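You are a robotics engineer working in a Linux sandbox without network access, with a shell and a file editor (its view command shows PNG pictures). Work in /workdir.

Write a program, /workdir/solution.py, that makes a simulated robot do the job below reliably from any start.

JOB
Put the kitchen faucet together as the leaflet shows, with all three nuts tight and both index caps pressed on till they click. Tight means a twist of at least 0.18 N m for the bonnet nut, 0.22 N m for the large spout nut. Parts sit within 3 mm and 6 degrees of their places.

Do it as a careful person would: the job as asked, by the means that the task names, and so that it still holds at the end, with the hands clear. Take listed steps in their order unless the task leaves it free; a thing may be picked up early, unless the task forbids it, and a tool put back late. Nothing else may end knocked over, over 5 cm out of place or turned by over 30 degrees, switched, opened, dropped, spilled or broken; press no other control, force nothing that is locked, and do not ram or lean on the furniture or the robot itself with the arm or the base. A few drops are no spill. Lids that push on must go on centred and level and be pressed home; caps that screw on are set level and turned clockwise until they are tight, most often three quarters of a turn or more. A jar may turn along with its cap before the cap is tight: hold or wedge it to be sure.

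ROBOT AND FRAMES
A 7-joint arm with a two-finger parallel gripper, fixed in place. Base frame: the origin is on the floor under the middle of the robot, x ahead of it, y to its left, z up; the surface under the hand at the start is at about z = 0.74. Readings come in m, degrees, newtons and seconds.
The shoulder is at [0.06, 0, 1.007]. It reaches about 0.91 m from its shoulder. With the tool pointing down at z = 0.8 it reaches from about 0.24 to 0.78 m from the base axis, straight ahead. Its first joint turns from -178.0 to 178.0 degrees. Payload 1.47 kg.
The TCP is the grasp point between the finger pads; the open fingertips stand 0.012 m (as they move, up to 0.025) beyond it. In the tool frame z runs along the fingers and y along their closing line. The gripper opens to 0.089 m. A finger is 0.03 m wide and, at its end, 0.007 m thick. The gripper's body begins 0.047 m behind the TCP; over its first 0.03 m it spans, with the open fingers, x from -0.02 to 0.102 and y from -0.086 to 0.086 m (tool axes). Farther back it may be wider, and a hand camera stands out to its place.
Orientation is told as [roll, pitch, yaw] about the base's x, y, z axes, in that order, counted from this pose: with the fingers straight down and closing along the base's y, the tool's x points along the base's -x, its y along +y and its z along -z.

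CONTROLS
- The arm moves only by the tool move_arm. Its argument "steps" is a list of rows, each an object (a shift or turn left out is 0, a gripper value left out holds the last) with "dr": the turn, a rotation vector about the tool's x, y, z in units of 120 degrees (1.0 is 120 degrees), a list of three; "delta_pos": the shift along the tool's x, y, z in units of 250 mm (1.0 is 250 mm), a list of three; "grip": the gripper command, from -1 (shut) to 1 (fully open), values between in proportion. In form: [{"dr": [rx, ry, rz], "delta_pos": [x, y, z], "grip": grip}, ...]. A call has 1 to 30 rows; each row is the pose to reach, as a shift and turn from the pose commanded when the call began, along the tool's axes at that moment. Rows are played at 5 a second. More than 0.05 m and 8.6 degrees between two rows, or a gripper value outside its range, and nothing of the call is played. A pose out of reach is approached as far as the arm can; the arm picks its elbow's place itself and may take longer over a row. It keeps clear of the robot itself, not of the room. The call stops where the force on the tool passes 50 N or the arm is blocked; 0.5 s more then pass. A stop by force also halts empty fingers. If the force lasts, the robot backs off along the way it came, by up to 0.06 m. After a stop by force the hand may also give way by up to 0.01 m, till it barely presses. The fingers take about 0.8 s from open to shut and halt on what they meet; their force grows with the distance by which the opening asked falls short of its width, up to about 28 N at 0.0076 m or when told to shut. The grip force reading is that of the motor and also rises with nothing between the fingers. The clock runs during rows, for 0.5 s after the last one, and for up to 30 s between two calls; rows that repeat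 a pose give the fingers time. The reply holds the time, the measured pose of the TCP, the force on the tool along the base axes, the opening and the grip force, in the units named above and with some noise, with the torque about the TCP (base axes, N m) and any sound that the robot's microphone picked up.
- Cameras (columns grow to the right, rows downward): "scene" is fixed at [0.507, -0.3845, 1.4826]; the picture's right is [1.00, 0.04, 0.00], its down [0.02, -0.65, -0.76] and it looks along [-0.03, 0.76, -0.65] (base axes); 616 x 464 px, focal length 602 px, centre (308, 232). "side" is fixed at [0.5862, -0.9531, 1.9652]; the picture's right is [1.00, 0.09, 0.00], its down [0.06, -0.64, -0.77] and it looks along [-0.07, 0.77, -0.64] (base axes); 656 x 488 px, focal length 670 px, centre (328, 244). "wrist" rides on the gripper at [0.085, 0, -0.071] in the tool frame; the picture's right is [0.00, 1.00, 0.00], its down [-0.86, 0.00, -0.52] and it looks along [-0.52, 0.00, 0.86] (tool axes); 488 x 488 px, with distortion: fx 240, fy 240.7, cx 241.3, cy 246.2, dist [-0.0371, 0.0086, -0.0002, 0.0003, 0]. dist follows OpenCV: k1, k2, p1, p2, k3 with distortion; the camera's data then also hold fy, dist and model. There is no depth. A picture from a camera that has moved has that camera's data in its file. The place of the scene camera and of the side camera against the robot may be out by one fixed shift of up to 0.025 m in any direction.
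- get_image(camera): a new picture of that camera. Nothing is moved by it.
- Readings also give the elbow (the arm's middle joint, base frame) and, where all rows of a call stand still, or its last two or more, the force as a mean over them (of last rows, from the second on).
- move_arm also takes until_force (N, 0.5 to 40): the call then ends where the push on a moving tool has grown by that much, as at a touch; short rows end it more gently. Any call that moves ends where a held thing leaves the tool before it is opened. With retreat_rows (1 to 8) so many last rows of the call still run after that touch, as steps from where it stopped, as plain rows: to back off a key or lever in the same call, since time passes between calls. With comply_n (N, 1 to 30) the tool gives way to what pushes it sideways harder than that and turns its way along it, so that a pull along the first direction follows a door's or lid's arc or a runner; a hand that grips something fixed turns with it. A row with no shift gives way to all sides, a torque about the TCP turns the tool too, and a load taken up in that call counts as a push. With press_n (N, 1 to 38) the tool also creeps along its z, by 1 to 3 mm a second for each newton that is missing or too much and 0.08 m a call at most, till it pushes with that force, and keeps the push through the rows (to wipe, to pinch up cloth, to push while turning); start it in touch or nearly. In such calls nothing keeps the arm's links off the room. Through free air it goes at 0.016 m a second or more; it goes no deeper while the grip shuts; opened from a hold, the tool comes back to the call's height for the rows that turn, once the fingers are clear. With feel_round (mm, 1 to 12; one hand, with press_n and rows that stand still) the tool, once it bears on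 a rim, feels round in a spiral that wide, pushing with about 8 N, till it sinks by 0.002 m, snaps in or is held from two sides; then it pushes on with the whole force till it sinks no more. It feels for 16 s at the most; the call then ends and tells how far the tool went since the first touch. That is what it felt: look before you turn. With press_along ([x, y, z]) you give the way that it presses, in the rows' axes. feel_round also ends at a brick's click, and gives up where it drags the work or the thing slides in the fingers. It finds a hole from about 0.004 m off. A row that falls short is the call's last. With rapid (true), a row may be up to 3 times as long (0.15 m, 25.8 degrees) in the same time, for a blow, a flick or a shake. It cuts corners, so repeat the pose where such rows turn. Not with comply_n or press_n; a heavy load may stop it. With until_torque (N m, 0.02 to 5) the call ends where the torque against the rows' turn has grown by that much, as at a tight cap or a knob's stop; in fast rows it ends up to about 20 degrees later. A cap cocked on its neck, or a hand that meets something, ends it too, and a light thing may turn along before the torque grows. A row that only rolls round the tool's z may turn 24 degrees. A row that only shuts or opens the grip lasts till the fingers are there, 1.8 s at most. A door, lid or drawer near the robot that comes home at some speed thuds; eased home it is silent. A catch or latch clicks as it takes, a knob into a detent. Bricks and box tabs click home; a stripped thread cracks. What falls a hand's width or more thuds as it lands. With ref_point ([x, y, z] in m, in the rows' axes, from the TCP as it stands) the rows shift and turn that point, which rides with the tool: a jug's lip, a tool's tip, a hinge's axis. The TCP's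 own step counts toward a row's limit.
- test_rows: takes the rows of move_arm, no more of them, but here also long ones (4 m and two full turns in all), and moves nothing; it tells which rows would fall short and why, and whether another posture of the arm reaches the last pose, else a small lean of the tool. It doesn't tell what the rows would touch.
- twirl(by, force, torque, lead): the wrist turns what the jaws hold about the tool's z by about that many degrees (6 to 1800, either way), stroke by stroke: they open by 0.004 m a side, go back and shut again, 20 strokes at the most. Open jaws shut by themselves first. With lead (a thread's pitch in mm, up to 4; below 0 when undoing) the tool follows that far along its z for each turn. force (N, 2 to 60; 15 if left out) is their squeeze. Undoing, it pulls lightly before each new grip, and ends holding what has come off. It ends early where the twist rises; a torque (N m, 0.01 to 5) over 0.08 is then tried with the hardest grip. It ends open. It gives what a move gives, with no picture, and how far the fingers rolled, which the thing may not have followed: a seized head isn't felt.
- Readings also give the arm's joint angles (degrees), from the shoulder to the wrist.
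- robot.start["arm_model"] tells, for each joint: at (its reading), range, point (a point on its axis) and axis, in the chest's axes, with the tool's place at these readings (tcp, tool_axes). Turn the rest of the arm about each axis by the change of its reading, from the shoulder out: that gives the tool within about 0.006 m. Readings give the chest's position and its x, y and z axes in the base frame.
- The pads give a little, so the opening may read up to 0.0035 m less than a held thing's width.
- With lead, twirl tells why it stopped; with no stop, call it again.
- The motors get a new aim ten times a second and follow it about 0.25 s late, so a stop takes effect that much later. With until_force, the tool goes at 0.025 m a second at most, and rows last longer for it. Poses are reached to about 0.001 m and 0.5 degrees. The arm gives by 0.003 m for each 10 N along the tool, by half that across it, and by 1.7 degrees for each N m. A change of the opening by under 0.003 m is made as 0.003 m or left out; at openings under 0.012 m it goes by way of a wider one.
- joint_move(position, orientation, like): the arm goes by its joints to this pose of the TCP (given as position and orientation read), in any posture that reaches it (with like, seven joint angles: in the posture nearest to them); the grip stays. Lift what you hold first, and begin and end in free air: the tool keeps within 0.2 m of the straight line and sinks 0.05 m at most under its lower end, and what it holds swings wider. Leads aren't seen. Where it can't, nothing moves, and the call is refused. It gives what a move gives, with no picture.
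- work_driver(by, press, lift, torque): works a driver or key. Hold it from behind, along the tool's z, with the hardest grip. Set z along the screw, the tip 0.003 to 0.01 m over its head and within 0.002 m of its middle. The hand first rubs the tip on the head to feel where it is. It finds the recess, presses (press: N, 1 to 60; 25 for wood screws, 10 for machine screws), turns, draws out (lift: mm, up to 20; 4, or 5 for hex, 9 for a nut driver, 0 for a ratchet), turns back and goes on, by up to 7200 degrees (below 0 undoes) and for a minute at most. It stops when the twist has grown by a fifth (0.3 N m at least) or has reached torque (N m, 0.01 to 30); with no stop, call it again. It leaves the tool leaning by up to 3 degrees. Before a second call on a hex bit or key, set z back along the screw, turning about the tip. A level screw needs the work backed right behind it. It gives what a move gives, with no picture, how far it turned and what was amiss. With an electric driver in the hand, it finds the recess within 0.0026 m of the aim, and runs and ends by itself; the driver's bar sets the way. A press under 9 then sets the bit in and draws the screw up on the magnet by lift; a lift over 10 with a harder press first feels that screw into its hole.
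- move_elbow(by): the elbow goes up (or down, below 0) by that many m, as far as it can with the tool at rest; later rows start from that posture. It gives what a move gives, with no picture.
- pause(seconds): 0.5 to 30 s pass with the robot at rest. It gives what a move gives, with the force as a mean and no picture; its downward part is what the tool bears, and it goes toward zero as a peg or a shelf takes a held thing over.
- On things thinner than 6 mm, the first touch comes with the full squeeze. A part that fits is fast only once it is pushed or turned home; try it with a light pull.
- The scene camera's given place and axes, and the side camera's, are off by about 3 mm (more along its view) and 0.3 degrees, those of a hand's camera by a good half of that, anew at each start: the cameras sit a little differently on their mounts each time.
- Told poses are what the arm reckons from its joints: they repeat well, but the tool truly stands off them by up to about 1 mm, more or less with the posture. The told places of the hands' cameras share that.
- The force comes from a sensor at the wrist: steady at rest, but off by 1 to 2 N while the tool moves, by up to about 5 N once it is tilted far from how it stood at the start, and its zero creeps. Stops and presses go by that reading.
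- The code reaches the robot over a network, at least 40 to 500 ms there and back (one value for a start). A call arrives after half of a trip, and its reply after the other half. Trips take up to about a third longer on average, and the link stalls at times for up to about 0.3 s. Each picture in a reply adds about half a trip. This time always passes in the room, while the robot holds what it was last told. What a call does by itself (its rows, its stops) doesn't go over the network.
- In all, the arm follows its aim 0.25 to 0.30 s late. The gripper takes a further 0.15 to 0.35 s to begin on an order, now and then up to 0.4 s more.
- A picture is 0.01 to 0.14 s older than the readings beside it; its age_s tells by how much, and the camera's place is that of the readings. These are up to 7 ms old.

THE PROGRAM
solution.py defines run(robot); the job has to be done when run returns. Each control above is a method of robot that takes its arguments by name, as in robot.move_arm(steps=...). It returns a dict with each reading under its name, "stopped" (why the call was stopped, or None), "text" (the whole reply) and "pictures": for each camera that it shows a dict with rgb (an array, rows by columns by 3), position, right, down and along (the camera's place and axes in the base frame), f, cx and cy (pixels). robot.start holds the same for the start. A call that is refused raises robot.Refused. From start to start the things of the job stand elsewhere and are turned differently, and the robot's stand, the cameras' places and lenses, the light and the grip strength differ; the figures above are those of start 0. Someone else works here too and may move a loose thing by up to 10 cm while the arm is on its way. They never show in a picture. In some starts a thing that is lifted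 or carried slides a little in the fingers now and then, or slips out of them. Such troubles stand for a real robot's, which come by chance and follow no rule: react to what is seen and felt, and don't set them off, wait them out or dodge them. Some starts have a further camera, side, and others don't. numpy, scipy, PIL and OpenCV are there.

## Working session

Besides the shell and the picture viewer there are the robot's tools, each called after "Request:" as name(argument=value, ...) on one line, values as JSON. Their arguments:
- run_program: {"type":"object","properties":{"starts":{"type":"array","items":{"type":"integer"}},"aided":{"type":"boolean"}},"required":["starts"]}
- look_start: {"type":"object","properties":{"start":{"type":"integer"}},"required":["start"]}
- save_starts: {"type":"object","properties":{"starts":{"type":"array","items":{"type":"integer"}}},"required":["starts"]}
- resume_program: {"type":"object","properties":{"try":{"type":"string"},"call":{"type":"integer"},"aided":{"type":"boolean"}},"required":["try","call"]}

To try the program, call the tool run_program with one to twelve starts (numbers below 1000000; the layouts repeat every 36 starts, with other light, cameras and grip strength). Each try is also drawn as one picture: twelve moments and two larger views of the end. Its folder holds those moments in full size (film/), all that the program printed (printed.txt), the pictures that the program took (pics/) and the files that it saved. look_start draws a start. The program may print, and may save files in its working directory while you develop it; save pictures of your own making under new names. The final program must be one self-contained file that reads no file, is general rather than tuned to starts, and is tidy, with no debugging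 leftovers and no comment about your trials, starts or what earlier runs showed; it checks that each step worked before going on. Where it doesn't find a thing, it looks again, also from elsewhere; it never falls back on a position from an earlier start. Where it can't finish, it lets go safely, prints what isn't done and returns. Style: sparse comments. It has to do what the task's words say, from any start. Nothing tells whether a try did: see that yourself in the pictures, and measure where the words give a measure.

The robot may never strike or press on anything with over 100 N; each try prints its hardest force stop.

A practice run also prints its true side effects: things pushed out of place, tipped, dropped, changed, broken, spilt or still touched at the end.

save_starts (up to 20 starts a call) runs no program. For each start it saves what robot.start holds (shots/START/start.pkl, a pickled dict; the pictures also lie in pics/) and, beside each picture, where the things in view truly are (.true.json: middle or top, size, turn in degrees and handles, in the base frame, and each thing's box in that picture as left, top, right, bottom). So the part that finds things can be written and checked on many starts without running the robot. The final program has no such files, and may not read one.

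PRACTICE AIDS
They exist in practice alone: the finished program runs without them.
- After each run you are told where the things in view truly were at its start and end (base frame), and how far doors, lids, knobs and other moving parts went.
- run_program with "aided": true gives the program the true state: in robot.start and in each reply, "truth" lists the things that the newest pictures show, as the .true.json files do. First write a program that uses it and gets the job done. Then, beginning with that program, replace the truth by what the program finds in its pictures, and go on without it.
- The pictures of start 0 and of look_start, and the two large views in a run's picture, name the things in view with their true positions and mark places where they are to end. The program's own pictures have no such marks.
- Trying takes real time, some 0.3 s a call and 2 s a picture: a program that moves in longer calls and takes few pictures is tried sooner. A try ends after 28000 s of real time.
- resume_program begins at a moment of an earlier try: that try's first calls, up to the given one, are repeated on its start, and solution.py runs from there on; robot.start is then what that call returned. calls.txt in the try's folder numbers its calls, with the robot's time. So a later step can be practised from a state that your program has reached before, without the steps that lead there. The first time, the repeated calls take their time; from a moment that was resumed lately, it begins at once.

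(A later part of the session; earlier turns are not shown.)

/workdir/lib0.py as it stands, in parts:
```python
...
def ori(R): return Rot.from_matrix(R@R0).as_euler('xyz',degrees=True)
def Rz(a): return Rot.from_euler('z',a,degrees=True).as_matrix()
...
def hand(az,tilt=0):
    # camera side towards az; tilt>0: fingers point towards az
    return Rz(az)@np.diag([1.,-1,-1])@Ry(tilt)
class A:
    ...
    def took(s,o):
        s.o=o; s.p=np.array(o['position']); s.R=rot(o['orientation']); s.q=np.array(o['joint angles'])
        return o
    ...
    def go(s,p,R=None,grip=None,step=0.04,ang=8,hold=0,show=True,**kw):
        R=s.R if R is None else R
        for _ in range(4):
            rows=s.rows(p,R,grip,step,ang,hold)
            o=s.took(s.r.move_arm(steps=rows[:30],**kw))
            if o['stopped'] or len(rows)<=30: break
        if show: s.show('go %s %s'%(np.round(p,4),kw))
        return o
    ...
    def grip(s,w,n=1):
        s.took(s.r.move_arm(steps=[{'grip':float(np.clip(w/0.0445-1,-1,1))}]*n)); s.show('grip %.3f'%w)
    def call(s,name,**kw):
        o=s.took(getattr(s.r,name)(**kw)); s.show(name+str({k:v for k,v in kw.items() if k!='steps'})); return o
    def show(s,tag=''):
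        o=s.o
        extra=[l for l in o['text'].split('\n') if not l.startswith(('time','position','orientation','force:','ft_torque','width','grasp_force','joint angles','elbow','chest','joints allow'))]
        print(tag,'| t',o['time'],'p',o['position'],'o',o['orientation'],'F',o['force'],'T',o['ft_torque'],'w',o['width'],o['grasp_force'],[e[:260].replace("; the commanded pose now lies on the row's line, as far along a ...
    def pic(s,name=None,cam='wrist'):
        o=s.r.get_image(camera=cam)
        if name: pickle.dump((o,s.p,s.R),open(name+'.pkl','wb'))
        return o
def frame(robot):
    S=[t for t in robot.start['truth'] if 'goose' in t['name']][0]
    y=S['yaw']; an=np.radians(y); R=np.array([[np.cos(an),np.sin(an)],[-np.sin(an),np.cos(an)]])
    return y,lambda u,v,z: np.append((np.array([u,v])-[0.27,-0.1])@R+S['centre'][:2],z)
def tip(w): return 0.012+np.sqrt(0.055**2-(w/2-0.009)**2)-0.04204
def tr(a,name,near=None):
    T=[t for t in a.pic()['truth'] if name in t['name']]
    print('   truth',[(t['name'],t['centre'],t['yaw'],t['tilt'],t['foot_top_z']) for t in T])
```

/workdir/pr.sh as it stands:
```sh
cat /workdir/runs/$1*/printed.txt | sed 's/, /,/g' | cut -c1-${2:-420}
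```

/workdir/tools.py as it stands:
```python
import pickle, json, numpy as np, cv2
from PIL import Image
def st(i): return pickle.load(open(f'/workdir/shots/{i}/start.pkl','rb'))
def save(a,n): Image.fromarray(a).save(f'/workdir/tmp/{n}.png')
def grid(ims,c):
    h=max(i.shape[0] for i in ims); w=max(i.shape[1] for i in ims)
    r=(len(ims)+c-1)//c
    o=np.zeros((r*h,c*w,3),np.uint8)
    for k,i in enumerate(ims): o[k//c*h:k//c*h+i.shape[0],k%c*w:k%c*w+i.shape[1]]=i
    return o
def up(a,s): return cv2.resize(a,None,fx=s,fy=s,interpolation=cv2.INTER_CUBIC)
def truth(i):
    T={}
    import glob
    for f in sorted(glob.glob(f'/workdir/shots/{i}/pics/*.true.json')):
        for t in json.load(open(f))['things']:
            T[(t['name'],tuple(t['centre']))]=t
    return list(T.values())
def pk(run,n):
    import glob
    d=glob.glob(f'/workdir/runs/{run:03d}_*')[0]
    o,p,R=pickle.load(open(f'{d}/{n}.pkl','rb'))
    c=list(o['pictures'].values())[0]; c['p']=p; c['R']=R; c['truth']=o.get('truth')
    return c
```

```bash
cd /workdir; cat >> lib0.py <<'E'
def press(a,N,n=12,**kw):
    return a.call('move_arm',steps=[{}]*n,press_n=N,press_along=(a.R.T@[0,0,-1]).round(4).tolist(),**kw)
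E
sed -i "s/str({k:v for k,v in kw.items() if k!='steps'})/str({k:v for k,v in kw.items() if k not in('steps','press_along','ref_point')})/" lib0.py
cat > solution.py <<'E'
import sys; sys.path.insert(0,'/workdir')
from lib0 import *
HOT,MID,COLD=np.array([0.4693,0.4001]),np.array([0.5410,0.3282]),np.array([0.6128,0.2564])
def run(robot):
    a=A(robot)
    y,W=frame(robot)
    T={t['name']+('2' if t['centre'][1]<0.2 and t['name'] in('bonnet nut','faucet knob') else ''):t for t in robot.start['truth']}
    p=W(0,-0.2,1.0); az=np.degrees(np.arctan2(p[1],p[0]-.06))
    a.call('joint_move',position=p.tolist(),orientation=ori(hand(y+90)).tolist(),like=[az,0,0,100,0,90,0])
    def pick(n,w,tipz,az,tilt=0):
        print('====',n)
        c=np.array(T[n]['centre']); R=hand(az,tilt); c[2]=tipz+.015*np.sin(np.radians(tilt))+.005; c=c-R[:,2]*(tip(w)-.005)
        a.go([a.p[0],a.p[1],0.93],show=False)
        a.go([c[0],c[1],0.93],R,grip=(w+.016)/.0445-1,show=False)
        a.go(c+[0,0,.02],R,hold=1,show=False)
        a.go(c,R,until_force=5,show=False)
        a.grip(0); a.pic(n+'_g'); off=a.p-np.r_[T[n]['centre'][:2],.74]
        a.go([c[0],c[1],0.93],R,hold=1,show=False); a.pic(n+'_h')
        return R.T@off
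    def put(n,xy,off,z0,R,Ns):
        p=np.r_[xy,z0]+R@off
        a.go([*p[:2],0.94],R,show=False)
        a.go(p+[0,0,.02],R,hold=1,show=False); a.pic(n+'_a')
        a.go(p+[0,0,.004],R,hold=1)
        for N in Ns:
            press(a,N,comply_n=1.5); tr(a,n.rstrip('2'))
        a.pic(n+'_b')
        press(a,1,comply_n=1)
    def free(w):
        a.grip(w+.015); a.go(a.p+[0,0,.06],hold=1,show=False)
    n='hot cartridge'; off=pick(n,.008,.776,59,15); put(n,HOT,off,.818,hand(59,15),[5,20,25]); free(.01); a.pic(n+'_c'); tr(a,n)
    n='cold cartridge'; off=pick(n,.008,.777,y); put(n,COLD,off,.818,hand(y+90),[5,20,25]); free(.01); a.pic(n+'_c'); tr(a,n)
    n='spout bushing'; off=pick(n,.033,.763,y+90); put(n,MID,off,.818,hand(y+90),[5,10,20]); free(.033); a.pic(n+'_c'); tr(a,n)
    n='bonnet nut2'; off=pick(n,.037,.745,T[n]['yaw']+90); put(n,COLD,off,.85,hand(y+90),[3,3,6])
    a.call('twirl',by=1800,force=20,lead=1.5,torque=0.25); a.pic(n+'_c'); tr(a,'bonnet')
    a.go(a.p+[0,0,.07],hold=1)
    a.go(a.p,hand(y+90+(45 if a.q[6]<0 else -45)))
    n='large spout nut'; off=pick(n,.045,.745,T[n]['yaw']+90+120); put(n,MID,off,.828,hand(y+90),[3,3,6])
    a.call('twirl',by=1800,force=20,lead=1.5,torque=0.3); a.pic(n+'_c'); tr(a,'large')
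    a.go(a.p+[0,0,.08],hold=1)
    a.go(a.p,hand(y+90+(45 if a.q[6]<0 else -45)))
    n='faucet knob2'; off=pick(n,.045,.745,y+90); put(n,COLD,off,.868,hand(y+90),[3,6,10,15,25]); free(.045); a.pic(n+'_c'); tr(a,'knob')
    n='cold index cap'; off=pick(n,.019,.742,y+90); put(n,COLD,off,.868,hand(y+90),[3,6,10,15,20,25,30]); free(.019); a.pic(n+'_c'); tr(a,n)
E
```

```text
(no output)
```

Request:
run_program(starts=[0], aided=true)

```text
start 0: the program ran to its end; ended at 394 s after 183 calls; force stops 0; side effects: none; picture: runs/011_start0/film.png
truly, at the start (base frame, m): hot cartridge middle [0.434, 0.635, 0.777], turned -82.0 degrees; faucet knob middle [0.247, 0.4, 0.752], turned -109.0 degrees; cold cartridge middle [0.389, 0.391, 0.777], turned -98.0 degrees; faucet knob middle [0.546, 0.166, 0.752], turned 4.0 degrees; spout bushing middle [0.484, 0.208, 0.756], turned 122.0 degrees; gooseneck spout middle [0.71, 0.101, 0.852], turned -45.0 degrees; bonnet nut middle [0.417, 0.547, 0.752], turned -176.0 degrees; hot index cap middle [0.306, 0.603, 0.747], turned 79.0 degrees; bonnet nut middle [0.464, 0.14, 0.752], turned -40.0 degrees; cold index cap middle [0.56, 0.09, 0.747], turned -165.0 degrees; large spout nut middle [0.405, 0.283, 0.751], turned -150.0 degrees; faucet leaflet middle [0.677, 0.431, 0.873], turned -45.0 degrees
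truly, at the end (base frame, m): hot cartridge middle [0.481, 0.642, 0.755], turned -81.0 degrees; faucet knob middle [0.247, 0.4, 0.752], turned -109.0 degrees; cold cartridge middle [0.613, 0.257, 0.831], turned -8.0 degrees; faucet knob middle [0.613, 0.257, 0.845], turned 9.0 degrees; spout bushing middle [0.541, 0.329, 0.812], turned 123.0 degrees; gooseneck spout middle [0.71, 0.101, 0.852], turned -45.0 degrees; bonnet nut middle [0.417, 0.547, 0.752], turned -176.0 degrees; hot index cap middle [0.306, 0.603, 0.747], turned 79.0 degrees; bonnet nut middle [0.613, 0.257, 0.821], turned -54.0 degrees; cold index cap middle [0.613, 0.257, 0.865], turned -169.0 degrees; large spout nut middle [0.541, 0.329, 0.822], turned -22.0 degrees; faucet leaflet middle [0.677, 0.431, 0.873], turned -45.0 degrees
truly, parts that move: vise jaw slides from 0 (shut) to 33 (open) mm: 0 at the start, 0 to 0 on the way, 0 at the end
an force: [-0.17, 0.05, 0.73]']
go [0.6128 0.2568 0.899 ] {} | t 363.2 p [0.613, 0.2562, 0.8991] o [-0.1, -0.1, -135.0] F [0.1, 0.0, 0.2] T [0.0, 0.04, 0.01] w 0.0183 27.7 []
move_arm{'press_n': 3, 'comply_n': 1.5} | t 366.3 p [0.6133, 0.2569, 0.8862] o [0.0, -0.1, -135.0] F [0.0, 0.0, 1.6] T [-0.02, 0.02, 0.01] w 0.0183 28.1 ['mean force: [-0.13, 0.0, 0.57]']
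   truth [('cold index cap', [0.613, 0.257, 0.866], -165.0, 0, [0.859, 0.873])]
move_arm{'press_n': 6, 'comply_n': 1.5} | t 369.8 p [0.6132, 0.257, 0.8862] o [0.1, 0.2, -135.0] F [0.1, -0.1, 5.1] T [-0.02, 0.0, 0.0] w 0.0183 28.3 ['mean force: [-0.79, -0.24, 5.39]']
   truth [('cold index cap', [0.613, 0.257, 0.866], -165.0, 0, [0.859, 0.873])]
move_arm{'press_n': 10, 'comply_n': 1.5} | t 373.2 p [0.6132, 0.2568, 0.8861] o [0.1, 0.4, -135.0] F [-0.6, -0.4, 10.7] T [-0.02, 0.03, 0.01] w 0.0183 27.8 ['mean force: [-1.02, 0.03, 9.61]']
   truth [('cold index cap', [0.613, 0.257, 0.866], -165.0, 0, [0.859, 0.873])]
move_arm{'press_n': 15, 'comply_n': 1.5} | t 376.6 p [0.6131, 0.2568, 0.886] o [0.2, 0.7, -134.9] F [-0.3, 0.4, 14.2] T [-0.01, 0.01, 0.01] w 0.0183 27.1 ['mean force: [-1.13, 0.16, 14.28]']
   truth [('cold index cap', [0.613, 0.257, 0.866], -165.0, 0, [0.859, 0.873])]
move_arm{'press_n': 20, 'comply_n': 1.5} | t 380.0 p [0.613, 0.2568, 0.8859] o [0.3, 0.9, -134.9] F [-0.9, 0.1, 19.4] T [-0.02, 0.02, 0.0] w 0.0183 27.8 ['mean force: [-1.49, -0.13, 19.33]']
   truth [('cold index cap', [0.613, 0.257, 0.866], -166.0, 0, [0.859, 0.873])]
move_arm{'press_n': 25, 'comply_n': 1.5} | t 383.4 p [0.6125, 0.2568, 0.8835] o [0.3, 1.4, -134.9] F [-0.2, 0.7, 24.4] T [0.08, 0.01, 0.03] w 0.0183 27.9 ['mean force: [-1.21, 0.06, 23.45]', 'heard: snap']
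   truth [('cold index cap', [0.613, 0.257, 0.865], -168.0, 0, [0.858, 0.872])]
move_arm{'press_n': 30, 'comply_n': 1.5} | t 386.8 p [0.6128, 0.2566, 0.8823] o [0.1, 0.9, -134.8] F [-0.5, 0.4, 30.2] T [0.08, 0.06, 0.0] w 0.0183 28.0 ['mean force: [-1.0, 0.39, 29.27]']
   truth [('cold index cap', [0.613, 0.257, 0.865], -169.0, 0, [0.858, 0.872])]
move_arm{'press_n': 1, 'comply_n': 1} | t 390.6 p [0.6128, 0.2568, 0.8823] o [0.3, 0.6, -135.0] F [0.9, -0.1, 1.0] T [0.04, 0.05, 0.01] w 0.0183 28.2 ['mean force: [3.3, 0.65, 4.65]']
grip 0.034 | t 391.9 p [0.6127, 0.2572, 0.8823] o [0.3, 0.6, -135.0] F [0.1, -0.2, 0.9] T [0.04, 0.02, 0.0] w 0.0336 0.0 ['mean force: [0.01, -0.36, 0.75]']
   truth [('cold index cap', [0.613, 0.257, 0.865], -169.0, 0, [0.858, 0.872])]
```

```bash
cd /workdir; ./pr.sh 011 420 | sed "s/('bonnet nut',\[0.417,0.547,0.752\],-176.0,0,\[0.74,0.764\]),//; s/('faucet knob',\[0.247,0.4,0.752\],-109.0,0,\[0.74,0.764\]),//; s/move_arm{'press_n'//; s/'comply_n'//; s/'mean force//; s/ F \[[^]]*\]//" | head -80
```

```text
joint_move{'position': [0.44837049096097736,0.22120815280171308,1.0],'orientation': [0.0,0.0,-135.0],'like': [np.float64(29.66498371016173),0,0,100,0,90,0]} | t 3.1 p [0.4487,0.2214,1.0002] o [-0.2,0.2,-134.9] T [0.01,0.05,0.0] w 0.0888 0.0 []
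==== hot cartridge
grip 0.000 | t 13.2 p [0.4311,0.6308,0.8039] o [-0.2,15.0,-120.9] T [-0.04,-0.01,-0.01] w 0.0081 27.5 [: [0.23,0.1,0.21]']
go [0.4664 0.3959 0.8859] {} | t 20.0 p [0.4664,0.3963,0.886] o [-0.1,15.2,-121.4] T [-0.01,0.05,0.01] w 0.0 22.6 []
: 5,: 1.5} | t 23.4 p [0.4658,0.3962,0.8569] o [-0.1,15.2,-121.4] T [-0.02,0.05,0.0] w 0.0 22.5 [: [0.4,0.11,0.08]']
   truth [('hot cartridge',[0.481,0.642,0.755],-81.0,81,[0.735,0.774])]
: 20,: 1.5} | t 26.8 p [0.4664,0.3962,0.8452] o [0.2,14.5,-121.4] T [-0.15,0.18,-0.01] w 0.0 22.4 [: [-1.38,-1.37,14.81]']
   truth [('hot cartridge',[0.481,0.642,0.755],-81.0,81,[0.735,0.774])]
: 25,: 1.5} | t 30.2 p [0.467,0.3969,0.8452] o [0.1,12.9,-121.4] T [-0.17,0.11,0.0] w 0.0 22.3 [: [-0.09,0.1,24.22]']
   truth [('hot cartridge',[0.481,0.642,0.755],-81.0,81,[0.735,0.774])]
: 1,: 1} | t 33.9 p [0.4652,0.394,0.8442] o [-0.3,11.4,-121.5] T [-0.04,0.05,0.0] w 0.0 22.7 [: [1.91,0.88,3.58]']
grip 0.025 | t 35.4 p [0.4652,0.394,0.8441] o [-0.3,11.4,-121.5] T [-0.07,0.08,0.01] w 0.0249 0.0 [: [0.22,0.17,0.39]']
   truth [('hot cartridge',[0.481,0.642,0.755],-81.0,81,[0.735,0.774])]
==== cold cartridge
grip 0.000 | t 46.5 p [0.3893,0.3905,0.8014] o [-0.1,0.1,135.0] T [-0.04,0.03,0.01] w 0.0081 27.4 [: [0.28,0.05,0.07]']
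go [0.6133 0.2567 0.8834] {} | t 54.7 p [0.6136,0.257,0.8835] o [0.0,0.0,-134.8] T [-0.05,0.01,0.01] w 0.0081 28.0 []
: 5,: 1.5} | t 57.8 p [0.6135,0.2569,0.8766] o [0.0,0.2,-134.8] T [-0.01,0.03,0.01] w 0.0081 28.2 [: [-0.52,0.03,3.13]']
   truth [('cold cartridge',[0.613,0.256,0.852],-7.0,0,[0.815,0.889])]
: 20,: 1.5} | t 61.2 p [0.6139,0.2575,0.858] o [0.1,0.2,-135.0] T [-0.01,0.07,0.01] w 0.0081 27.6 [: [-1.19,0.02,12.63]']
   truth [('cold cartridge',[0.613,0.257,0.833],-8.0,0,[0.796,0.87])]
: 25,: 1.5} | t 64.6 p [0.614,0.2574,0.8556] o [0.1,0.4,-135.0] T [-0.04,0.14,0.01] w 0.0081 27.6 [: [-1.11,-0.41,22.62]']
   truth [('cold cartridge',[0.613,0.257,0.831],-8.0,0,[0.794,0.868])]
: 1,: 1} | t 68.3 p [0.6135,0.2572,0.8556] o [0.0,0.2,-134.9] T [0.02,-0.05,0.01] w 0.0081 27.9 [: [3.15,1.14,3.76]']
grip 0.025 | t 69.7 p [0.6133,0.2574,0.8555] o [0.3,0.5,-134.9] T [-0.03,0.0,0.0] w 0.0249 0.0 [: [0.34,0.01,0.27]']
   truth [('cold cartridge',[0.613,0.257,0.831],-8.0,0,[0.794,0.868])]
==== spout bushing
grip 0.000 | t 79.6 p [0.4835,0.2081,0.7876] o [-0.1,-0.1,-135.0] T [-0.04,0.01,-0.01] w 0.0327 28.3 [: [0.2,0.2,0.33]']
go [0.5405 0.3283 0.8696] {} | t 86.1 p [0.5401,0.3284,0.8698] o [-0.1,0.0,-135.0] T [-0.02,0.02,0.0] w 0.0327 28.0 []
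: 5,: 1.5} | t 89.2 p [0.5405,0.3289,0.8657] o [-0.2,0.3,-135.0] T [0.04,0.12,0.01] w 0.0327 28.3 [: [-0.12,0.01,4.23]']
   truth [('spout bushing',[0.541,0.329,0.834],121.0,0,[0.818,0.85])]
: 10,: 1.5} | t 92.6 p [0.5404,0.3288,0.8657] o [-0.2,0.5,-135.0] T [0.04,0.11,0.01] w 0.0327 27.3 [: [-0.41,-0.51,9.5]']
   truth [('spout bushing',[0.541,0.329,0.834],121.0,0,[0.818,0.85])]
: 20,: 1.5} | t 96.0 p [0.5397,0.3268,0.8632] o [-0.1,1.2,-135.1] T [0.17,0.11,0.03] w 0.0327 28.0 [: [-1.45,-1.89,18.09]']
   truth [('spout bushing',[0.541,0.328,0.833],119.0,5,[0.815,0.851])]
: 1,: 1} | t 99.7 p [0.5364,0.3254,0.8597] o [1.3,-0.1,-135.0] T [0.04,0.01,0.02] w 0.0324 28.2 [: [1.2,0.89,2.15]']
grip 0.048 | t 101.0 p [0.5367,0.3243,0.8597] o [1.3,-0.1,-135.5] T [-0.01,0.04,0.0] w 0.0477 0.0 [: [0.35,0.62,0.29]']
   truth [('spout bushing',[0.539,0.327,0.83],118.0,12,[0.81,0.85])]
==== bonnet nut2
grip 0.000 | t 110.5 p [0.4635,0.1398,0.7695] o [0.0,-0.1,-130.2] T [-0.01,0.07,0.01] w 0.0369 27.9 [: [0.29,0.13,0.34]']
go [0.6123 0.2562 0.8835] {} | t 117.5 p [0.6123,0.2563,0.8835] o [-0.2,0.2,-135.2] T [0.0,0.04,0.0] w 0.0369 27.8 []
: 3,: 1.5} | t 120.6 p [0.6124,0.2563,0.8656] o [-0.2,0.2,-135.2] T [-0.03,0.02,0.0] w 0.0369 27.8 [: [0.22,0.18,-0.22]']
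   truth [('bonnet nut',[0.613,0.257,0.848],-45.0,0,[0.836,0.86])]
: 3,: 1.5} | t 124.0 p [0.6126,0.2563,0.8476] o [-0.2,0.2,-135.2] T [0.02,0.04,0.01] w 0.0369 27.7 [: [0.25,0.18,-0.2]']
   truth [('bonnet nut',[0.613,0.257,0.831],-45.0,0,[0.819,0.843])]
: 6,: 1.5} | t 127.4 p [0.6124,0.2565,0.8439] o [-0.2,0.1,-135.2] T [-0.07,-0.03,0.0] w 0.0369 28.5 [: [-1.15,-0.47,4.46]']
   truth [('bonnet nut',[0.613,0.257,0.826],-45.0,0,[0.814,0.838])]
: 1,: 1} | t 131.1 p [0.6124,0.2565,0.8439] o [-0.2,0.1,-135.2] T [-0.04,-0.02,0.01] w 0.0369 27.8 [: [1.11,0.78,1.16]']
twirl{'by': 1800,'force': 20,'lead': 1.5,'torque': 0.25} | t 205.0 p [0.6127,0.2569,0.8396] o [-0.3,-0.3,97.4] T [0.02,0.06,0.01] w 0.0552 0.1 [: [0.1,0.09,0.2]','fingers rolled: 1049.0','strokes: 8','stopped: the twist at the wrist rose to the torque asked for']
   truth [('bonnet nut',[0.613,0.257,0.821],-54.0,0,[0.809,0.833])]
go [0.6127 0.2569 0.9096] {} | t 206.9 p [0.6126,0.2562,0.91] o [-0.3,-0.3,97.4] T [0.02,0.01,0.0] w 0.0552 0.0 []
go [0.6126 0.2562 0.91  ] {} | t 209.8 p [0.6131,0.2559,0.9098] o [-0.2,-0.1,-179.8] T [0.06,-0.02,-0.01] w 0.0552 0.0 []
==== large spout nut
grip 0.000 | t 218.6 p [0.4047,0.283,0.7683] o [0.3,0.0,-120.3] T [-0.01,0.01,0.01] w 0.0447 27.5 [: [0.03,-0.05,0.32]']
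go [0.5407 0.3283 0.8603] {} | t 225.3 p [0.5413,0.3295,0.8701] o [-0.1,-0.2,-134.9] T [-0.2,0.29,0.0] w 0.0447 27.6 []
: 3,: 1.5} | t 228.4 p [0.5401,0.328,0.8572] o [0.4,3.3,-135.0] T [-0.02,0.0,0.0] w 0.0447 27.6 [: [-0.1,0.09,1.11]']
   truth [('large spout nut',[0.541,0.328,0.835],-165.0,2,[0.823,0.847])]
: 3,: 1.5} | t 231.8 p [0.54,0.3282,0.8475] o [0.4,3.2,-135.0] T [-0.09,0.07,0.02] w 0.0447 27.8 [: [-0.28,0.16,1.13]']
   truth [('large spout nut',[0.541,0.329,0.825],-165.0,0,[0.814,0.836])]
: 6,: 1.5} | t 235.3 p [0.5401,0.3282,0.8475] o [0.4,3.1,-135.0] T [0.1,-0.09,-0.01] w 0.0447 28.0 [: [-1.26,0.26,5.15]']
   truth [('large spout nut',[0.541,0.329,0.825],-165.0,0,[0.814,0.836])]
: 1,: 1} | t 238.9 p [0.5401,0.3283,0.8475] o [0.4,2.9,-135.0] T [0.23,-0.12,-0.02] w 0.0447 27.8 [: [-0.21,0.41,0.68]']
twirl{'by': 1800,'force': 20,'lead': 1.5,'torque': 0.3} | t 303.2 p [0.5408,0.3286,0.8452] o [1.2,-2.5,7.8] T [0.0,0.01,0.0] w 0.0672 0.0 [: [-0.01,0.13,0.21]','fingers rolled: 578.0','strokes: 8']
   truth [('large spout nut',[0.541,0.329,0.822],-22.0,0,[0.811,0.833])]
go [0.5408 0.3286 0.9252] {} | t 305.2 p [0.541,0.328,0.9253] o [1.2,-2.6,7.8] T [0.04,-0.01,0.0] w 0.0675 0.2 []
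go [0.541  0.328  0.9253] {} | t 310.4 p [0.5415,0.328,0.9255] o [-0.2,0.0,179.9] T [0.01,0.01,0.0] w 0.0672 0.0 []
==== faucet knob2
grip 0.000 | t 318.5 p [0.5463,0.1662,0.7688] o [0.2,0.3,-135.1] T [0.01,-0.02,0.01] w 0.0456 27.7 [: [-0.16,-0.15,0.44]']
go [0.6131 0.2566 0.9008] {} | t 324.8 p [0.6133,0.2572,0.9006] o [0.0,-0.2,-134.9] T [-0.02,-0.03,0.01] w 0.0447 24.8 []
: 3,: 1.5} | t 328.0 p [0.613,0.2571,0.8879] o [0.0,-0.2,-134.9] T [-0.02,-0.01,0.01] w 0.0447 25.3 [: [-0.02,0.04,0.16]']
   truth [('faucet knob',[0.613,0.256,0.871],9.0,1,[0.859,0.883])]
: 6,: 1.5} | t 331.4 p [0.6136,0.2572,0.8616] o [0.1,0.1,-135.0] T [0.01,-0.04,0.01] w 0.0447 25.5 [: [-0.59,-0.12,1.7]']
   truth [('faucet knob',[0.613,0.257,0.845],9.0,0,[0.833,0.857])]
: 10,: 1.5} | t 334.8 p [0.6135,0.2571,0.8615] o [0.2,0.4,-134.9] T [-0.12,0.07,0.03] w 0.0447 25.6 [: [-1.3,-0.09,9.34]']
   truth [('faucet knob',[0.614,0.257,0.845],9.0,0,[0.833,0.857])]
: 15,: 1.5} | t 338.3 p [0.6136,0.2572,0.8614] o [0.1,0.0,-135.0] T [-0.01,-0.26,-0.02] w 0.0447 25.4 [: [-0.9,-0.2,13.79]']
   truth [('faucet knob',[0.614,0.257,0.845],9.0,0,[0.833,0.857])]
: 25,: 1.5} | t 341.7 p [0.6139,0.2573,0.8611] o [-0.3,-0.7,-135.0] T [-0.03,-0.2,-0.03] w 0.0447 26.0 [: [-0.4,-0.1,23.46]']
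   truth [('faucet knob',[0.614,0.257,0.845],9.0,0,[0.833,0.857])]
: 1,: 1} | t 345.4 p [0.6136,0.257,0.8616] o [-1.5,-1.7,-134.9] T [0.0,0.02,0.0] w 0.0447 25.0 [: [2.98,0.9,3.85]']
grip 0.060 | t 346.9 p [0.6136,0.258,0.8618] o [-1.5,-1.7,-134.9] T [-0.04,-0.03,0.0] w 0.06 0.0 [: [0.16,-0.14,0.58]']
```

```bash
cd /workdir; python3 -c "
from tools import *
save(grid([up(pk(11,n)['rgb'][130:420,110:380],1.2) for n in ['hot cartridge_g','hot cartridge_h','spout bushing_a','large spout nut_a','large spout nut_c','faucet knob2_a','faucet knob2_c','cold index cap_h','cold index cap_a','cold index cap_c']],5),'a')
for n in ['hot cartridge_g','hot cartridge_h']: print([t for t in pk(11,n)['truth'] if 'hot cart' in t['name']])
"; head -14 runs/011*/calls.txt | tr '\n' ';'
```

```text
[{'name': 'hot cartridge', 'centre': [0.434, 0.635, 0.777], 'size': [0.026, 0.026, 0.074], 'yaw': -82.0, 'tilt': 0, 'foot_top_z': [0.74, 0.814]}]
[{'name': 'hot cartridge', 'centre': [0.481, 0.642, 0.755], 'size': [0.026, 0.026, 0.074], 'yaw': -81.0, 'tilt': 81, 'foot_top_z': [0.735, 0.774]}]
1 3.1 s joint_move;2 4.2 s move_arm;3 7.9 s move_arm;4 9.4 s move_arm;5 11.7 s move_arm;6 13.2 s move_arm;7 13.4 s get_image;8 15.1 s move_arm;9 15.2 s get_image;10 17.4 s move_arm;11 18.6 s move_arm;12 18.8 s get_image;13 20.0 s move_arm;14 23.4 s move_arm;
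```

View /workdir/tmp/a.png

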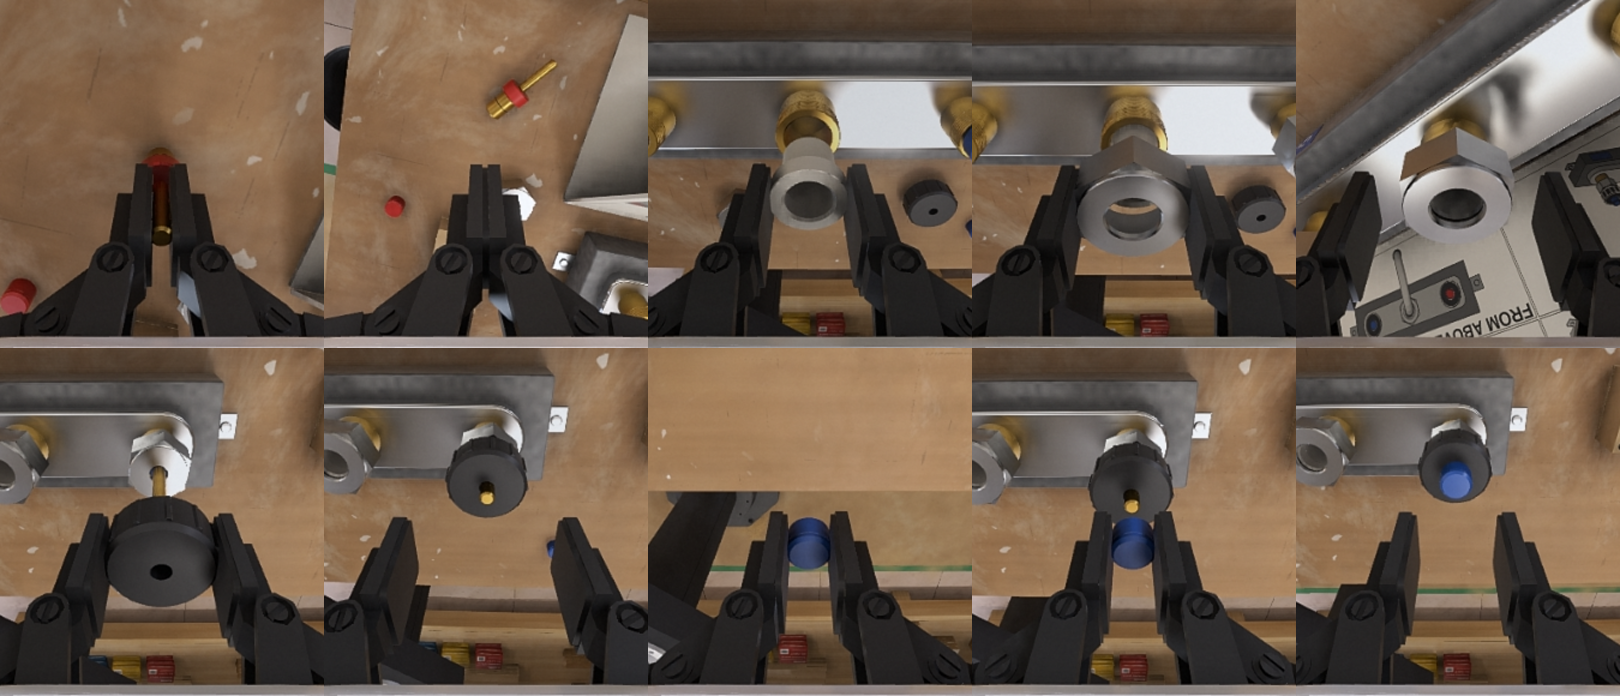

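```bash
cd /workdir; tail -3 runs/011*/calls.txt; cat >> lib0.py <<'E'
def play(a,poses,show=True,**kw):
    rows=[]
    for p,R,g in poses:
        r={'delta_pos':(a.R.T@(p-a.p)/.25).tolist(),'dr':(Rot.from_matrix(a.R.T@R).as_rotvec(degrees=True)/120).tolist()}
        if g is not None: r['grip']=float(np.clip(g/.0445-1,-1,1))
        rows.append(r)
    o=a.took(a.r.move_arm(steps=rows,**kw))
    if show: a.show('play')
    return o
E
cat > solution.py <<'E'
import sys; sys.path.insert(0,'/workdir')
from lib0 import *
HOT,MID,COLD=np.array([0.4693,0.4001]),np.array([0.5410,0.3285]),np.array([0.6128,0.2564])
def run(robot):
    a=A(robot); y=-45
    a.go([*a.p[:2],.95],show=False)
    # nut yaw -22 -> flats at az -22+90+60k
    t=15
    def P(az,z=.8235): R=hand(az,t); return np.r_[MID,z]-R[:,2]*(tip(.045)-.008),R
    az0=68
    p,R=P(az0); a.go([*p[:2],.95],R,grip=.064/.0445-1,show=False); a.go(p+[0,0,.03],R,hold=1,show=False); a.go(p,R,until_force=4); a.go(p,R,hold=1)
    for k in range(14):
        a.grip(0)
        o=play(a,[(*P(az0-d),None) for d in np.arange(7.5,61,7.5)],until_torque=.15)
        if o['stopped']: break
        a.grip(.064) ; play(a,[(*P(az0-d),None) for d in np.arange(52.5,-1,-7.5)],show=False)
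        if k%3==2: tr(a,'large')
    tr(a,'large')
    for k in range(8):
        c=np.r_[MID,.8235]; Q=Rz(-2)
        play(a,[(c+Q@(a.p-c),Q@a.R,None)]*3)
        if abs(a.o['ft_torque'][2])>.33: break
    tr(a,'large')
    a.grip(.064); a.go(a.p+[0,0,.12],show=False)
    # spout
    e=np.array([1,1])/2**.5; foot=np.array([.71,.101])+e*.0555
    az=y+90-50; R=hand(az,60)
    g=np.r_[foot-e*.004,.865]; p=g-R[:,2]*.008
    a.go(p-R[:,2]*.09+[0,0,.03],R,grip=.05/.0445-1,hold=1); a.pic('s0')
    a.go(p-R[:,2]*.045,R,hold=1); a.pic('s1')
    a.go(p,R,until_force=4); a.grip(0); a.pic('s2'); tr(a,'goose')
    a.go(a.p+[0,0,.05],until_force=25); a.pic('s3'); tr(a,'goose')
    a.go(a.p+[0,0,.06],hold=1); a.pic('s4'); tr(a,'goose')
    Q=Rot.from_rotvec(np.radians(-2)*np.array([1,-1,0])/2**.5).as_matrix()
    off=Q@(p-np.r_[foot,.741]); R=Q@R
    a.go(np.r_[MID,.88]+off,R,hold=1); a.go(np.r_[MID,.85]+off,R,hold=1); a.pic('s5'); tr(a,'goose'); a.pic('sc','scene')
    a.go(np.r_[MID,.836]+off,R,hold=1); a.pic('s6')
    for N in (4,4,8,12,16,20,25,30):
        press(a,N,comply_n=1.5); tr(a,'goose')
    press(a,1,comply_n=1); a.grip(.05); a.go(a.p-a.R[:,2]*.08,hold=1); a.pic('s7'); tr(a,'goose')
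E
```

```text
181 393.2 s move_arm
182 393.4 s get_image
183 393.7 s get_image
```

Request:
resume_program(try="011_start0", call=183, aided=true)

```text
start 0: the program ran to its end; ended at 536 s after 88 calls; force stops 0; side effects: faucet spout is still touched; faucet spout does not stay where it was left; picture: runs/012_start0/film.png
truly, at the start (base frame, m): hot cartridge middle [0.434, 0.635, 0.777], turned -82.0 degrees; faucet knob middle [0.247, 0.4, 0.752], turned -109.0 degrees; cold cartridge middle [0.389, 0.391, 0.777], turned -98.0 degrees; faucet knob middle [0.546, 0.166, 0.752], turned 4.0 degrees; spout bushing middle [0.484, 0.208, 0.756], turned 122.0 degrees; gooseneck spout middle [0.71, 0.101, 0.852], turned -45.0 degrees; bonnet nut middle [0.417, 0.547, 0.752], turned -176.0 degrees; hot index cap middle [0.306, 0.603, 0.747], turned 79.0 degrees; bonnet nut middle [0.464, 0.14, 0.752], turned -40.0 degrees; cold index cap middle [0.56, 0.09, 0.747], turned -165.0 degrees; large spout nut middle [0.405, 0.283, 0.751], turned -150.0 degrees; faucet leaflet middle [0.677, 0.431, 0.873], turned -45.0 degrees
truly, at the end (base frame, m): hot cartridge middle [0.481, 0.642, 0.755], turned -81.0 degrees; faucet knob middle [0.247, 0.4, 0.752], turned -109.0 degrees; cold cartridge middle [0.613, 0.257, 0.831], turned -8.0 degrees; faucet knob middle [0.613, 0.257, 0.845], turned 9.0 degrees; spout bushing middle [0.541, 0.329, 0.812], turned 123.0 degrees; gooseneck spout middle [0.424, 0.303, 0.967], turned -50.0 degrees; bonnet nut middle [0.417, 0.547, 0.752], turned -176.0 degrees; hot index cap middle [0.306, 0.603, 0.747], turned 79.0 degrees; bonnet nut middle [0.613, 0.257, 0.821], turned -54.0 degrees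; cold index cap middle [0.613, 0.257, 0.865], turned -169.0 degrees; large spout nut middle [0.541, 0.329, 0.82], turned -161.0 degrees; faucet leaflet middle [0.677, 0.431, 0.873], turned -45.0 degrees
truly, parts that move: vise jaw slides from 0 (shut) to 33 (open) mm: 0 at the start, 0 to 0 on the way, 0 at the end
.05, 0.01, 0.08] w 0.0195 28.3 ['mean force: [0.76, -0.76, 2.06]']
   truth [('gooseneck spout', [0.505, 0.29, 0.941], -45.0, 2, [0.83, 1.052])]
move_arm{'press_n': 8, 'comply_n': 1.5} | t 513.4 p [0.534, 0.3295, 0.9559] o [3.1, 58.9, 177.8] F [-0.2, -0.1, 4.9] T [0.07, 0.03, 0.05] w 0.0195 28.3 ['mean force: [-0.23, -0.93, 5.54]']
   truth [('gooseneck spout', [0.505, 0.29, 0.941], -45.0, 2, [0.83, 1.051])]
move_arm{'press_n': 12, 'comply_n': 1.5} | t 516.8 p [0.534, 0.33, 0.9559] o [3.5, 59.0, 178.1] F [0.4, -0.3, 9.0] T [0.05, -0.11, 0.05] w 0.0195 27.6 ['mean force: [-0.17, -0.84, 9.41]']
   truth [('gooseneck spout', [0.505, 0.29, 0.941], -45.0, 2, [0.83, 1.051])]
move_arm{'press_n': 16, 'comply_n': 1.5} | t 520.2 p [0.5344, 0.3308, 0.9559] o [4.0, 58.9, 178.6] F [0.2, -0.3, 13.8] T [0.05, -0.2, 0.06] w 0.0195 28.0 ['mean force: [-0.22, -0.62, 13.71]']
   truth [('gooseneck spout', [0.505, 0.291, 0.941], -45.0, 2, [0.83, 1.052])]
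move_arm{'press_n': 20, 'comply_n': 1.5} | t 523.5 p [0.5346, 0.3308, 0.9559] o [3.9, 58.9, 178.5] F [-1.2, -0.6, 18.1] T [0.05, -0.09, 0.09] w 0.0195 27.7 ['mean force: [-0.87, -0.39, 17.42]']
   truth [('gooseneck spout', [0.505, 0.291, 0.941], -45.0, 2, [0.83, 1.052])]
move_arm{'press_n': 25, 'comply_n': 1.5} | t 527.0 p [0.533, 0.3309, 0.9559] o [4.0, 59.6, 178.5] F [-0.8, -0.7, 22.6] T [-0.04, -0.19, 0.06] w 0.0195 27.3 ['mean force: [-1.21, -0.83, 22.36]']
   truth [('gooseneck spout', [0.504, 0.291, 0.94], -45.0, 3, [0.83, 1.051])]
move_arm{'press_n': 30, 'comply_n': 1.5} | t 530.3 p [0.5313, 0.3315, 0.9549] o [4.2, 59.7, 178.7] F [0.1, 0.1, 27.8] T [-0.16, -0.15, 0.07] w 0.0195 27.3 ['mean force: [-0.79, -0.34, 27.36]']
   truth [('gooseneck spout', [0.501, 0.293, 0.94], -46.0, 3, [0.83, 1.05])]
move_arm{'press_n': 1, 'comply_n': 1} | t 531.6 p [0.5309, 0.3313, 0.9549] o [4.2, 59.5, 178.7] F [0.0, -1.2, 1.1] T [0.02, 0.1, 0.07] w 0.0195 28.0 ['mean force: [0.9, 0.53, 24.09]', 'stops so far: 1', "stopped in row 2: the arm was blocked (arm near the robot's body); the commanded pose is now the measured one"]
grip 0.050 | t 532.9 p [0.5323, 0.3315, 0.9546] o [4.1, 59.7, 178.6] F [0.6, -0.9, -1.5] T [0.13, 0.08, 0.11] w 0.0495 0.0 ['mean force: [0.41, -0.86, -0.67]', 'stops so far: 1']
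go [0.4636 0.3389 0.9949] {} | t 535.2 p [0.4633, 0.3392, 0.9955] o [4.0, 59.8, 178.6] F [0.7, -0.3, -1.6] T [0.09, 0.07, 0.04] w 0.0495 0.1 ['stops so far: 1']
   truth [('gooseneck spout', [0.416, 0.298, 0.969], -48.0, 3, [0.857, 1.081])]
```

```bash
cd /workdir; ./pr.sh 012 300 | sed "s/move_arm{'press_n'//; s/'comply_n'//; s/\['mean force[^]]*\]'\]//; s/'gooseneck spout',//" | grep -v '^grip 0.064' | head -90
```

```text
go [0.5395 0.3248 0.8383] {'until_force': 4} | t 399.8 p [0.5399,0.3249,0.8377] o [-0.2,14.6,-112.0] F [0.1,-0.1,0.5] T [0.0,0.02,0.01] w 0.0636 0.0 []
go [0.5395 0.3248 0.8383] {} | t 400.9 p [0.5387,0.3248,0.839] o [0.1,15.3,-112.0] F [-0.1,0.1,0.5] T [-0.04,-0.01,-0.01] w 0.0636 0.1 []
grip 0.000 | t 402.9 p [0.5392,0.3246,0.8391] o [0.1,15.3,-112.0] F [0.3,-0.2,0.7] T [-0.02,0.05,0.01] w 0.0447 27.7 
play | t 405.3 p [0.5363,0.3284,0.8389] o [0.1,15.2,-172.1] F [-3.0,-1.5,3.6] T [0.0,0.03,0.03] w 0.0447 27.6 []
grip 0.000 | t 411.6 p [0.5395,0.3249,0.8377] o [-0.4,14.8,-111.9] F [-2.6,-0.2,1.1] T [-0.06,0.24,-0.02] w 0.0447 27.0 
play | t 413.9 p [0.5369,0.3282,0.8374] o [-0.4,14.8,-172.5] F [-2.9,-0.4,0.5] T [0.27,0.46,-0.01] w 0.0447 27.2 []
grip 0.000 | t 420.0 p [0.5392,0.3251,0.839] o [0.6,14.8,-111.2] F [-1.6,1.8,0.6] T [0.01,-0.13,0.04] w 0.0447 27.7 
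play | t 422.3 p [0.5368,0.3285,0.8386] o [0.2,14.9,-172.1] F [-4.2,1.0,1.0] T [0.12,-0.05,0.06] w 0.0447 27.0 []
   truth [('large spout nut',[0.541,0.329,0.822],158.0,0,[0.811,0.833])]
grip 0.000 | t 429.1 p [0.5391,0.3248,0.8373] o [0.1,15.2,-112.2] F [-5.7,-0.8,3.0] T [-0.03,0.04,0.08] w 0.0447 28.0 
play | t 431.4 p [0.5364,0.3282,0.837] o [0.1,15.1,-171.7] F [-2.8,1.7,-1.8] T [0.16,-0.11,0.05] w 0.0447 27.5 []
grip 0.000 | t 437.6 p [0.5395,0.3247,0.8395] o [-0.3,15.0,-111.6] F [-4.2,1.0,1.4] T [0.01,0.01,-0.01] w 0.0447 27.9 
play | t 439.9 p [0.5366,0.3281,0.8394] o [-0.3,15.0,-172.3] F [-5.5,0.3,3.4] T [0.16,0.27,0.05] w 0.0447 28.0 []
grip 0.000 | t 447.1 p [0.5392,0.3249,0.8381] o [0.1,14.5,-111.8] F [-7.3,-0.4,3.3] T [-0.06,-0.03,0.01] w 0.0447 27.0 
play | t 449.8 p [0.5365,0.3281,0.8376] o [-0.1,14.7,-171.8] F [-8.4,0.8,3.3] T [-0.05,0.1,0.08] w 0.0447 27.7 []
   truth [('large spout nut',[0.541,0.329,0.821],-22.0,0,[0.81,0.832])]
grip 0.000 | t 457.2 p [0.5393,0.3249,0.8382] o [0.1,15.0,-112.2] F [-6.4,-0.3,2.7] T [0.14,-0.01,0.01] w 0.0447 27.8 
play | t 459.5 p [0.5367,0.3284,0.8377] o [0.1,15.0,-172.0] F [-6.8,0.0,2.3] T [-0.07,0.25,0.02] w 0.0447 27.7 []
grip 0.000 | t 466.4 p [0.5394,0.3249,0.8389] o [0.1,15.3,-112.1] F [-5.6,1.3,2.5] T [0.06,0.46,0.08] w 0.0447 27.5 
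play | t 468.7 p [0.5369,0.3284,0.8384] o [-0.1,15.1,-171.7] F [-10.6,0.2,5.5] T [-0.11,0.25,-0.03] w 0.0447 28.0 []
grip 0.000 | t 475.2 p [0.5394,0.3248,0.8381] o [-0.1,14.8,-112.3] F [-7.0,0.9,2.8] T [0.08,0.32,0.05] w 0.0447 27.5 
play | t 476.7 p [0.5381,0.3255,0.838] o [-0.1,14.8,-130.4] F [-1.9,0.7,0.5] T [-0.02,-0.31,-0.27] w 0.0447 28.0 ['stopped in row 4: the torque grew by the amount asked; the commanded pose is now the measured one']
   truth [('large spout nut',[0.541,0.329,0.82],-160.0,0,[0.809,0.831])]
play | t 478.3 p [0.538,0.3256,0.8379] o [-0.1,14.8,-131.2] F [-0.4,-0.9,0.8] T [0.05,0.06,0.39] w 0.0447 27.5 
   truth [('large spout nut',[0.541,0.329,0.82],-161.0,0,[0.809,0.831])]
go [0.6619 0.1448 0.944 ] {} | t 484.2 p [0.6621,0.1454,0.9444] o [-0.3,59.7,174.7] F [0.4,-0.9,0.1] T [0.07,0.06,0.11] w 0.0504 0.1 []
go [0.7007 0.1414 0.8915] {} | t 485.8 p [0.7013,0.1408,0.8916] o [-0.4,60.2,174.7] F [0.5,-0.6,0.5] T [0.05,0.1,0.08] w 0.0504 0.0 []
go [0.7395 0.138  0.869 ] {'until_force': 4} | t 488.6 p [0.7392,0.138,0.8685] o [0.7,60.2,175.7] F [0.6,-0.8,0.7] T [0.07,0.16,0.1] w 0.0504 0.0 []
grip 0.000 | t 490.6 p [0.7391,0.1411,0.8686] o [-0.5,60.3,174.8] F [1.4,2.1,0.2] T [0.31,0.03,0.06] w 0.0195 27.9 
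   truth [([0.713,0.099,0.852],-40.0,1,[0.742,0.963])]
go [0.7391 0.1411 0.9186] {'until_force': 25} | t 494.0 p [0.7394,0.1383,0.9189] o [0.5,60.2,175.5] F [0.6,-0.6,-1.7] T [0.11,0.07,0.07] w 0.0195 28.0 []
   truth [([0.713,0.097,0.903],-41.0,1,[0.793,1.013])]
go [0.7394 0.1383 0.9789] {} | t 495.9 p [0.7399,0.1386,0.9789] o [0.5,59.9,175.5] F [0.9,-0.6,-1.8] T [0.1,0.09,0.06] w 0.0195 27.4 []
   truth [([0.713,0.097,0.963],-41.0,1,[0.853,1.073])]
go [0.5344 0.3294 1.0082] {} | t 499.8 p [0.5345,0.3302,1.0074] o [2.9,58.7,177.7] F [0.6,-0.6,-1.7] T [0.11,0.08,0.08] w 0.0195 28.3 []
go [0.5344 0.3294 0.9782] {} | t 501.2 p [0.5344,0.329,0.9781] o [2.8,58.8,177.1] F [0.5,-0.6,-1.9] T [0.1,0.03,0.08] w 0.0195 27.5 []
   truth [([0.504,0.29,0.963],-45.0,1,[0.853,1.073])]
go [0.5344 0.3294 0.9642] {} | t 503.3 p [0.5347,0.3296,0.964] o [3.3,58.5,178.0] F [0.7,-0.6,-1.7] T [0.11,0.09,0.07] w 0.0195 28.6 []
: 4,: 1.5} | t 506.6 p [0.5342,0.3295,0.956] o [3.4,58.8,178.0] F [1.1,-0.8,2.7] T [0.08,-0.04,0.09] w 0.0195 27.9 
   truth [([0.505,0.29,0.941],-45.0,2,[0.83,1.051])]
: 4,: 1.5} | t 510.0 p [0.5344,0.3297,0.956] o [3.4,58.7,178.0] F [0.3,-1.0,2.9] T [0.05,0.01,0.08] w 0.0195 28.3 
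   truth [([0.505,0.29,0.941],-45.0,2,[0.83,1.052])]
: 8,: 1.5} | t 513.4 p [0.534,0.3295,0.9559] o [3.1,58.9,177.8] F [-0.2,-0.1,4.9] T [0.07,0.03,0.05] w 0.0195 28.3 
   truth [([0.505,0.29,0.941],-45.0,2,[0.83,1.051])]
: 12,: 1.5} | t 516.8 p [0.534,0.33,0.9559] o [3.5,59.0,178.1] F [0.4,-0.3,9.0] T [0.05,-0.11,0.05] w 0.0195 27.6 
   truth [([0.505,0.29,0.941],-45.0,2,[0.83,1.051])]
: 16,: 1.5} | t 520.2 p [0.5344,0.3308,0.9559] o [4.0,58.9,178.6] F [0.2,-0.3,13.8] T [0.05,-0.2,0.06] w 0.0195 28.0 
   truth [([0.505,0.291,0.941],-45.0,2,[0.83,1.052])]
: 20,: 1.5} | t 523.5 p [0.5346,0.3308,0.9559] o [3.9,58.9,178.5] F [-1.2,-0.6,18.1] T [0.05,-0.09,0.09] w 0.0195 27.7 
   truth [([0.505,0.291,0.941],-45.0,2,[0.83,1.052])]
: 25,: 1.5} | t 527.0 p [0.533,0.3309,0.9559] o [4.0,59.6,178.5] F [-0.8,-0.7,22.6] T [-0.04,-0.19,0.06] w 0.0195 27.3 
   truth [([0.504,0.291,0.94],-45.0,3,[0.83,1.051])]
: 30,: 1.5} | t 530.3 p [0.5313,0.3315,0.9549] o [4.2,59.7,178.7] F [0.1,0.1,27.8] T [-0.16,-0.15,0.07] w 0.0195 27.3 
   truth [([0.501,0.293,0.94],-46.0,3,[0.83,1.05])]
: 1,: 1} | t 531.6 p [0.5309,0.3313,0.9549] o [4.2,59.5,178.7] F [0.0,-1.2,1.1] T [0.02,0.1,0.07] w 0.0195 28.0 ['mean force: [0.9,0.53,24.09]','stops so far: 1',"stopped in row 2: the arm was blocked (arm near the robot's body); the commanded pose is now the measured one
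grip 0.050 | t 532.9 p [0.5323,0.3315,0.9546] o [4.1,59.7,178.6] F [0.6,-0.9,-1.5] T [0.13,0.08,0.11] w 0.0495 0.0 ['mean force: [0.41,-0.86,-0.67]','stops so far: 1']
go [0.4636 0.3389 0.9949] {} | t 535.2 p [0.4633,0.3392,0.9955] o [4.0,59.8,178.6] F [0.7,-0.3,-1.6] T [0.09,0.07,0.04] w 0.0495 0.1 ['stops so far: 1']
   truth [([0.416,0.298,0.969],-48.0,3,[0.857,1.081])]
```

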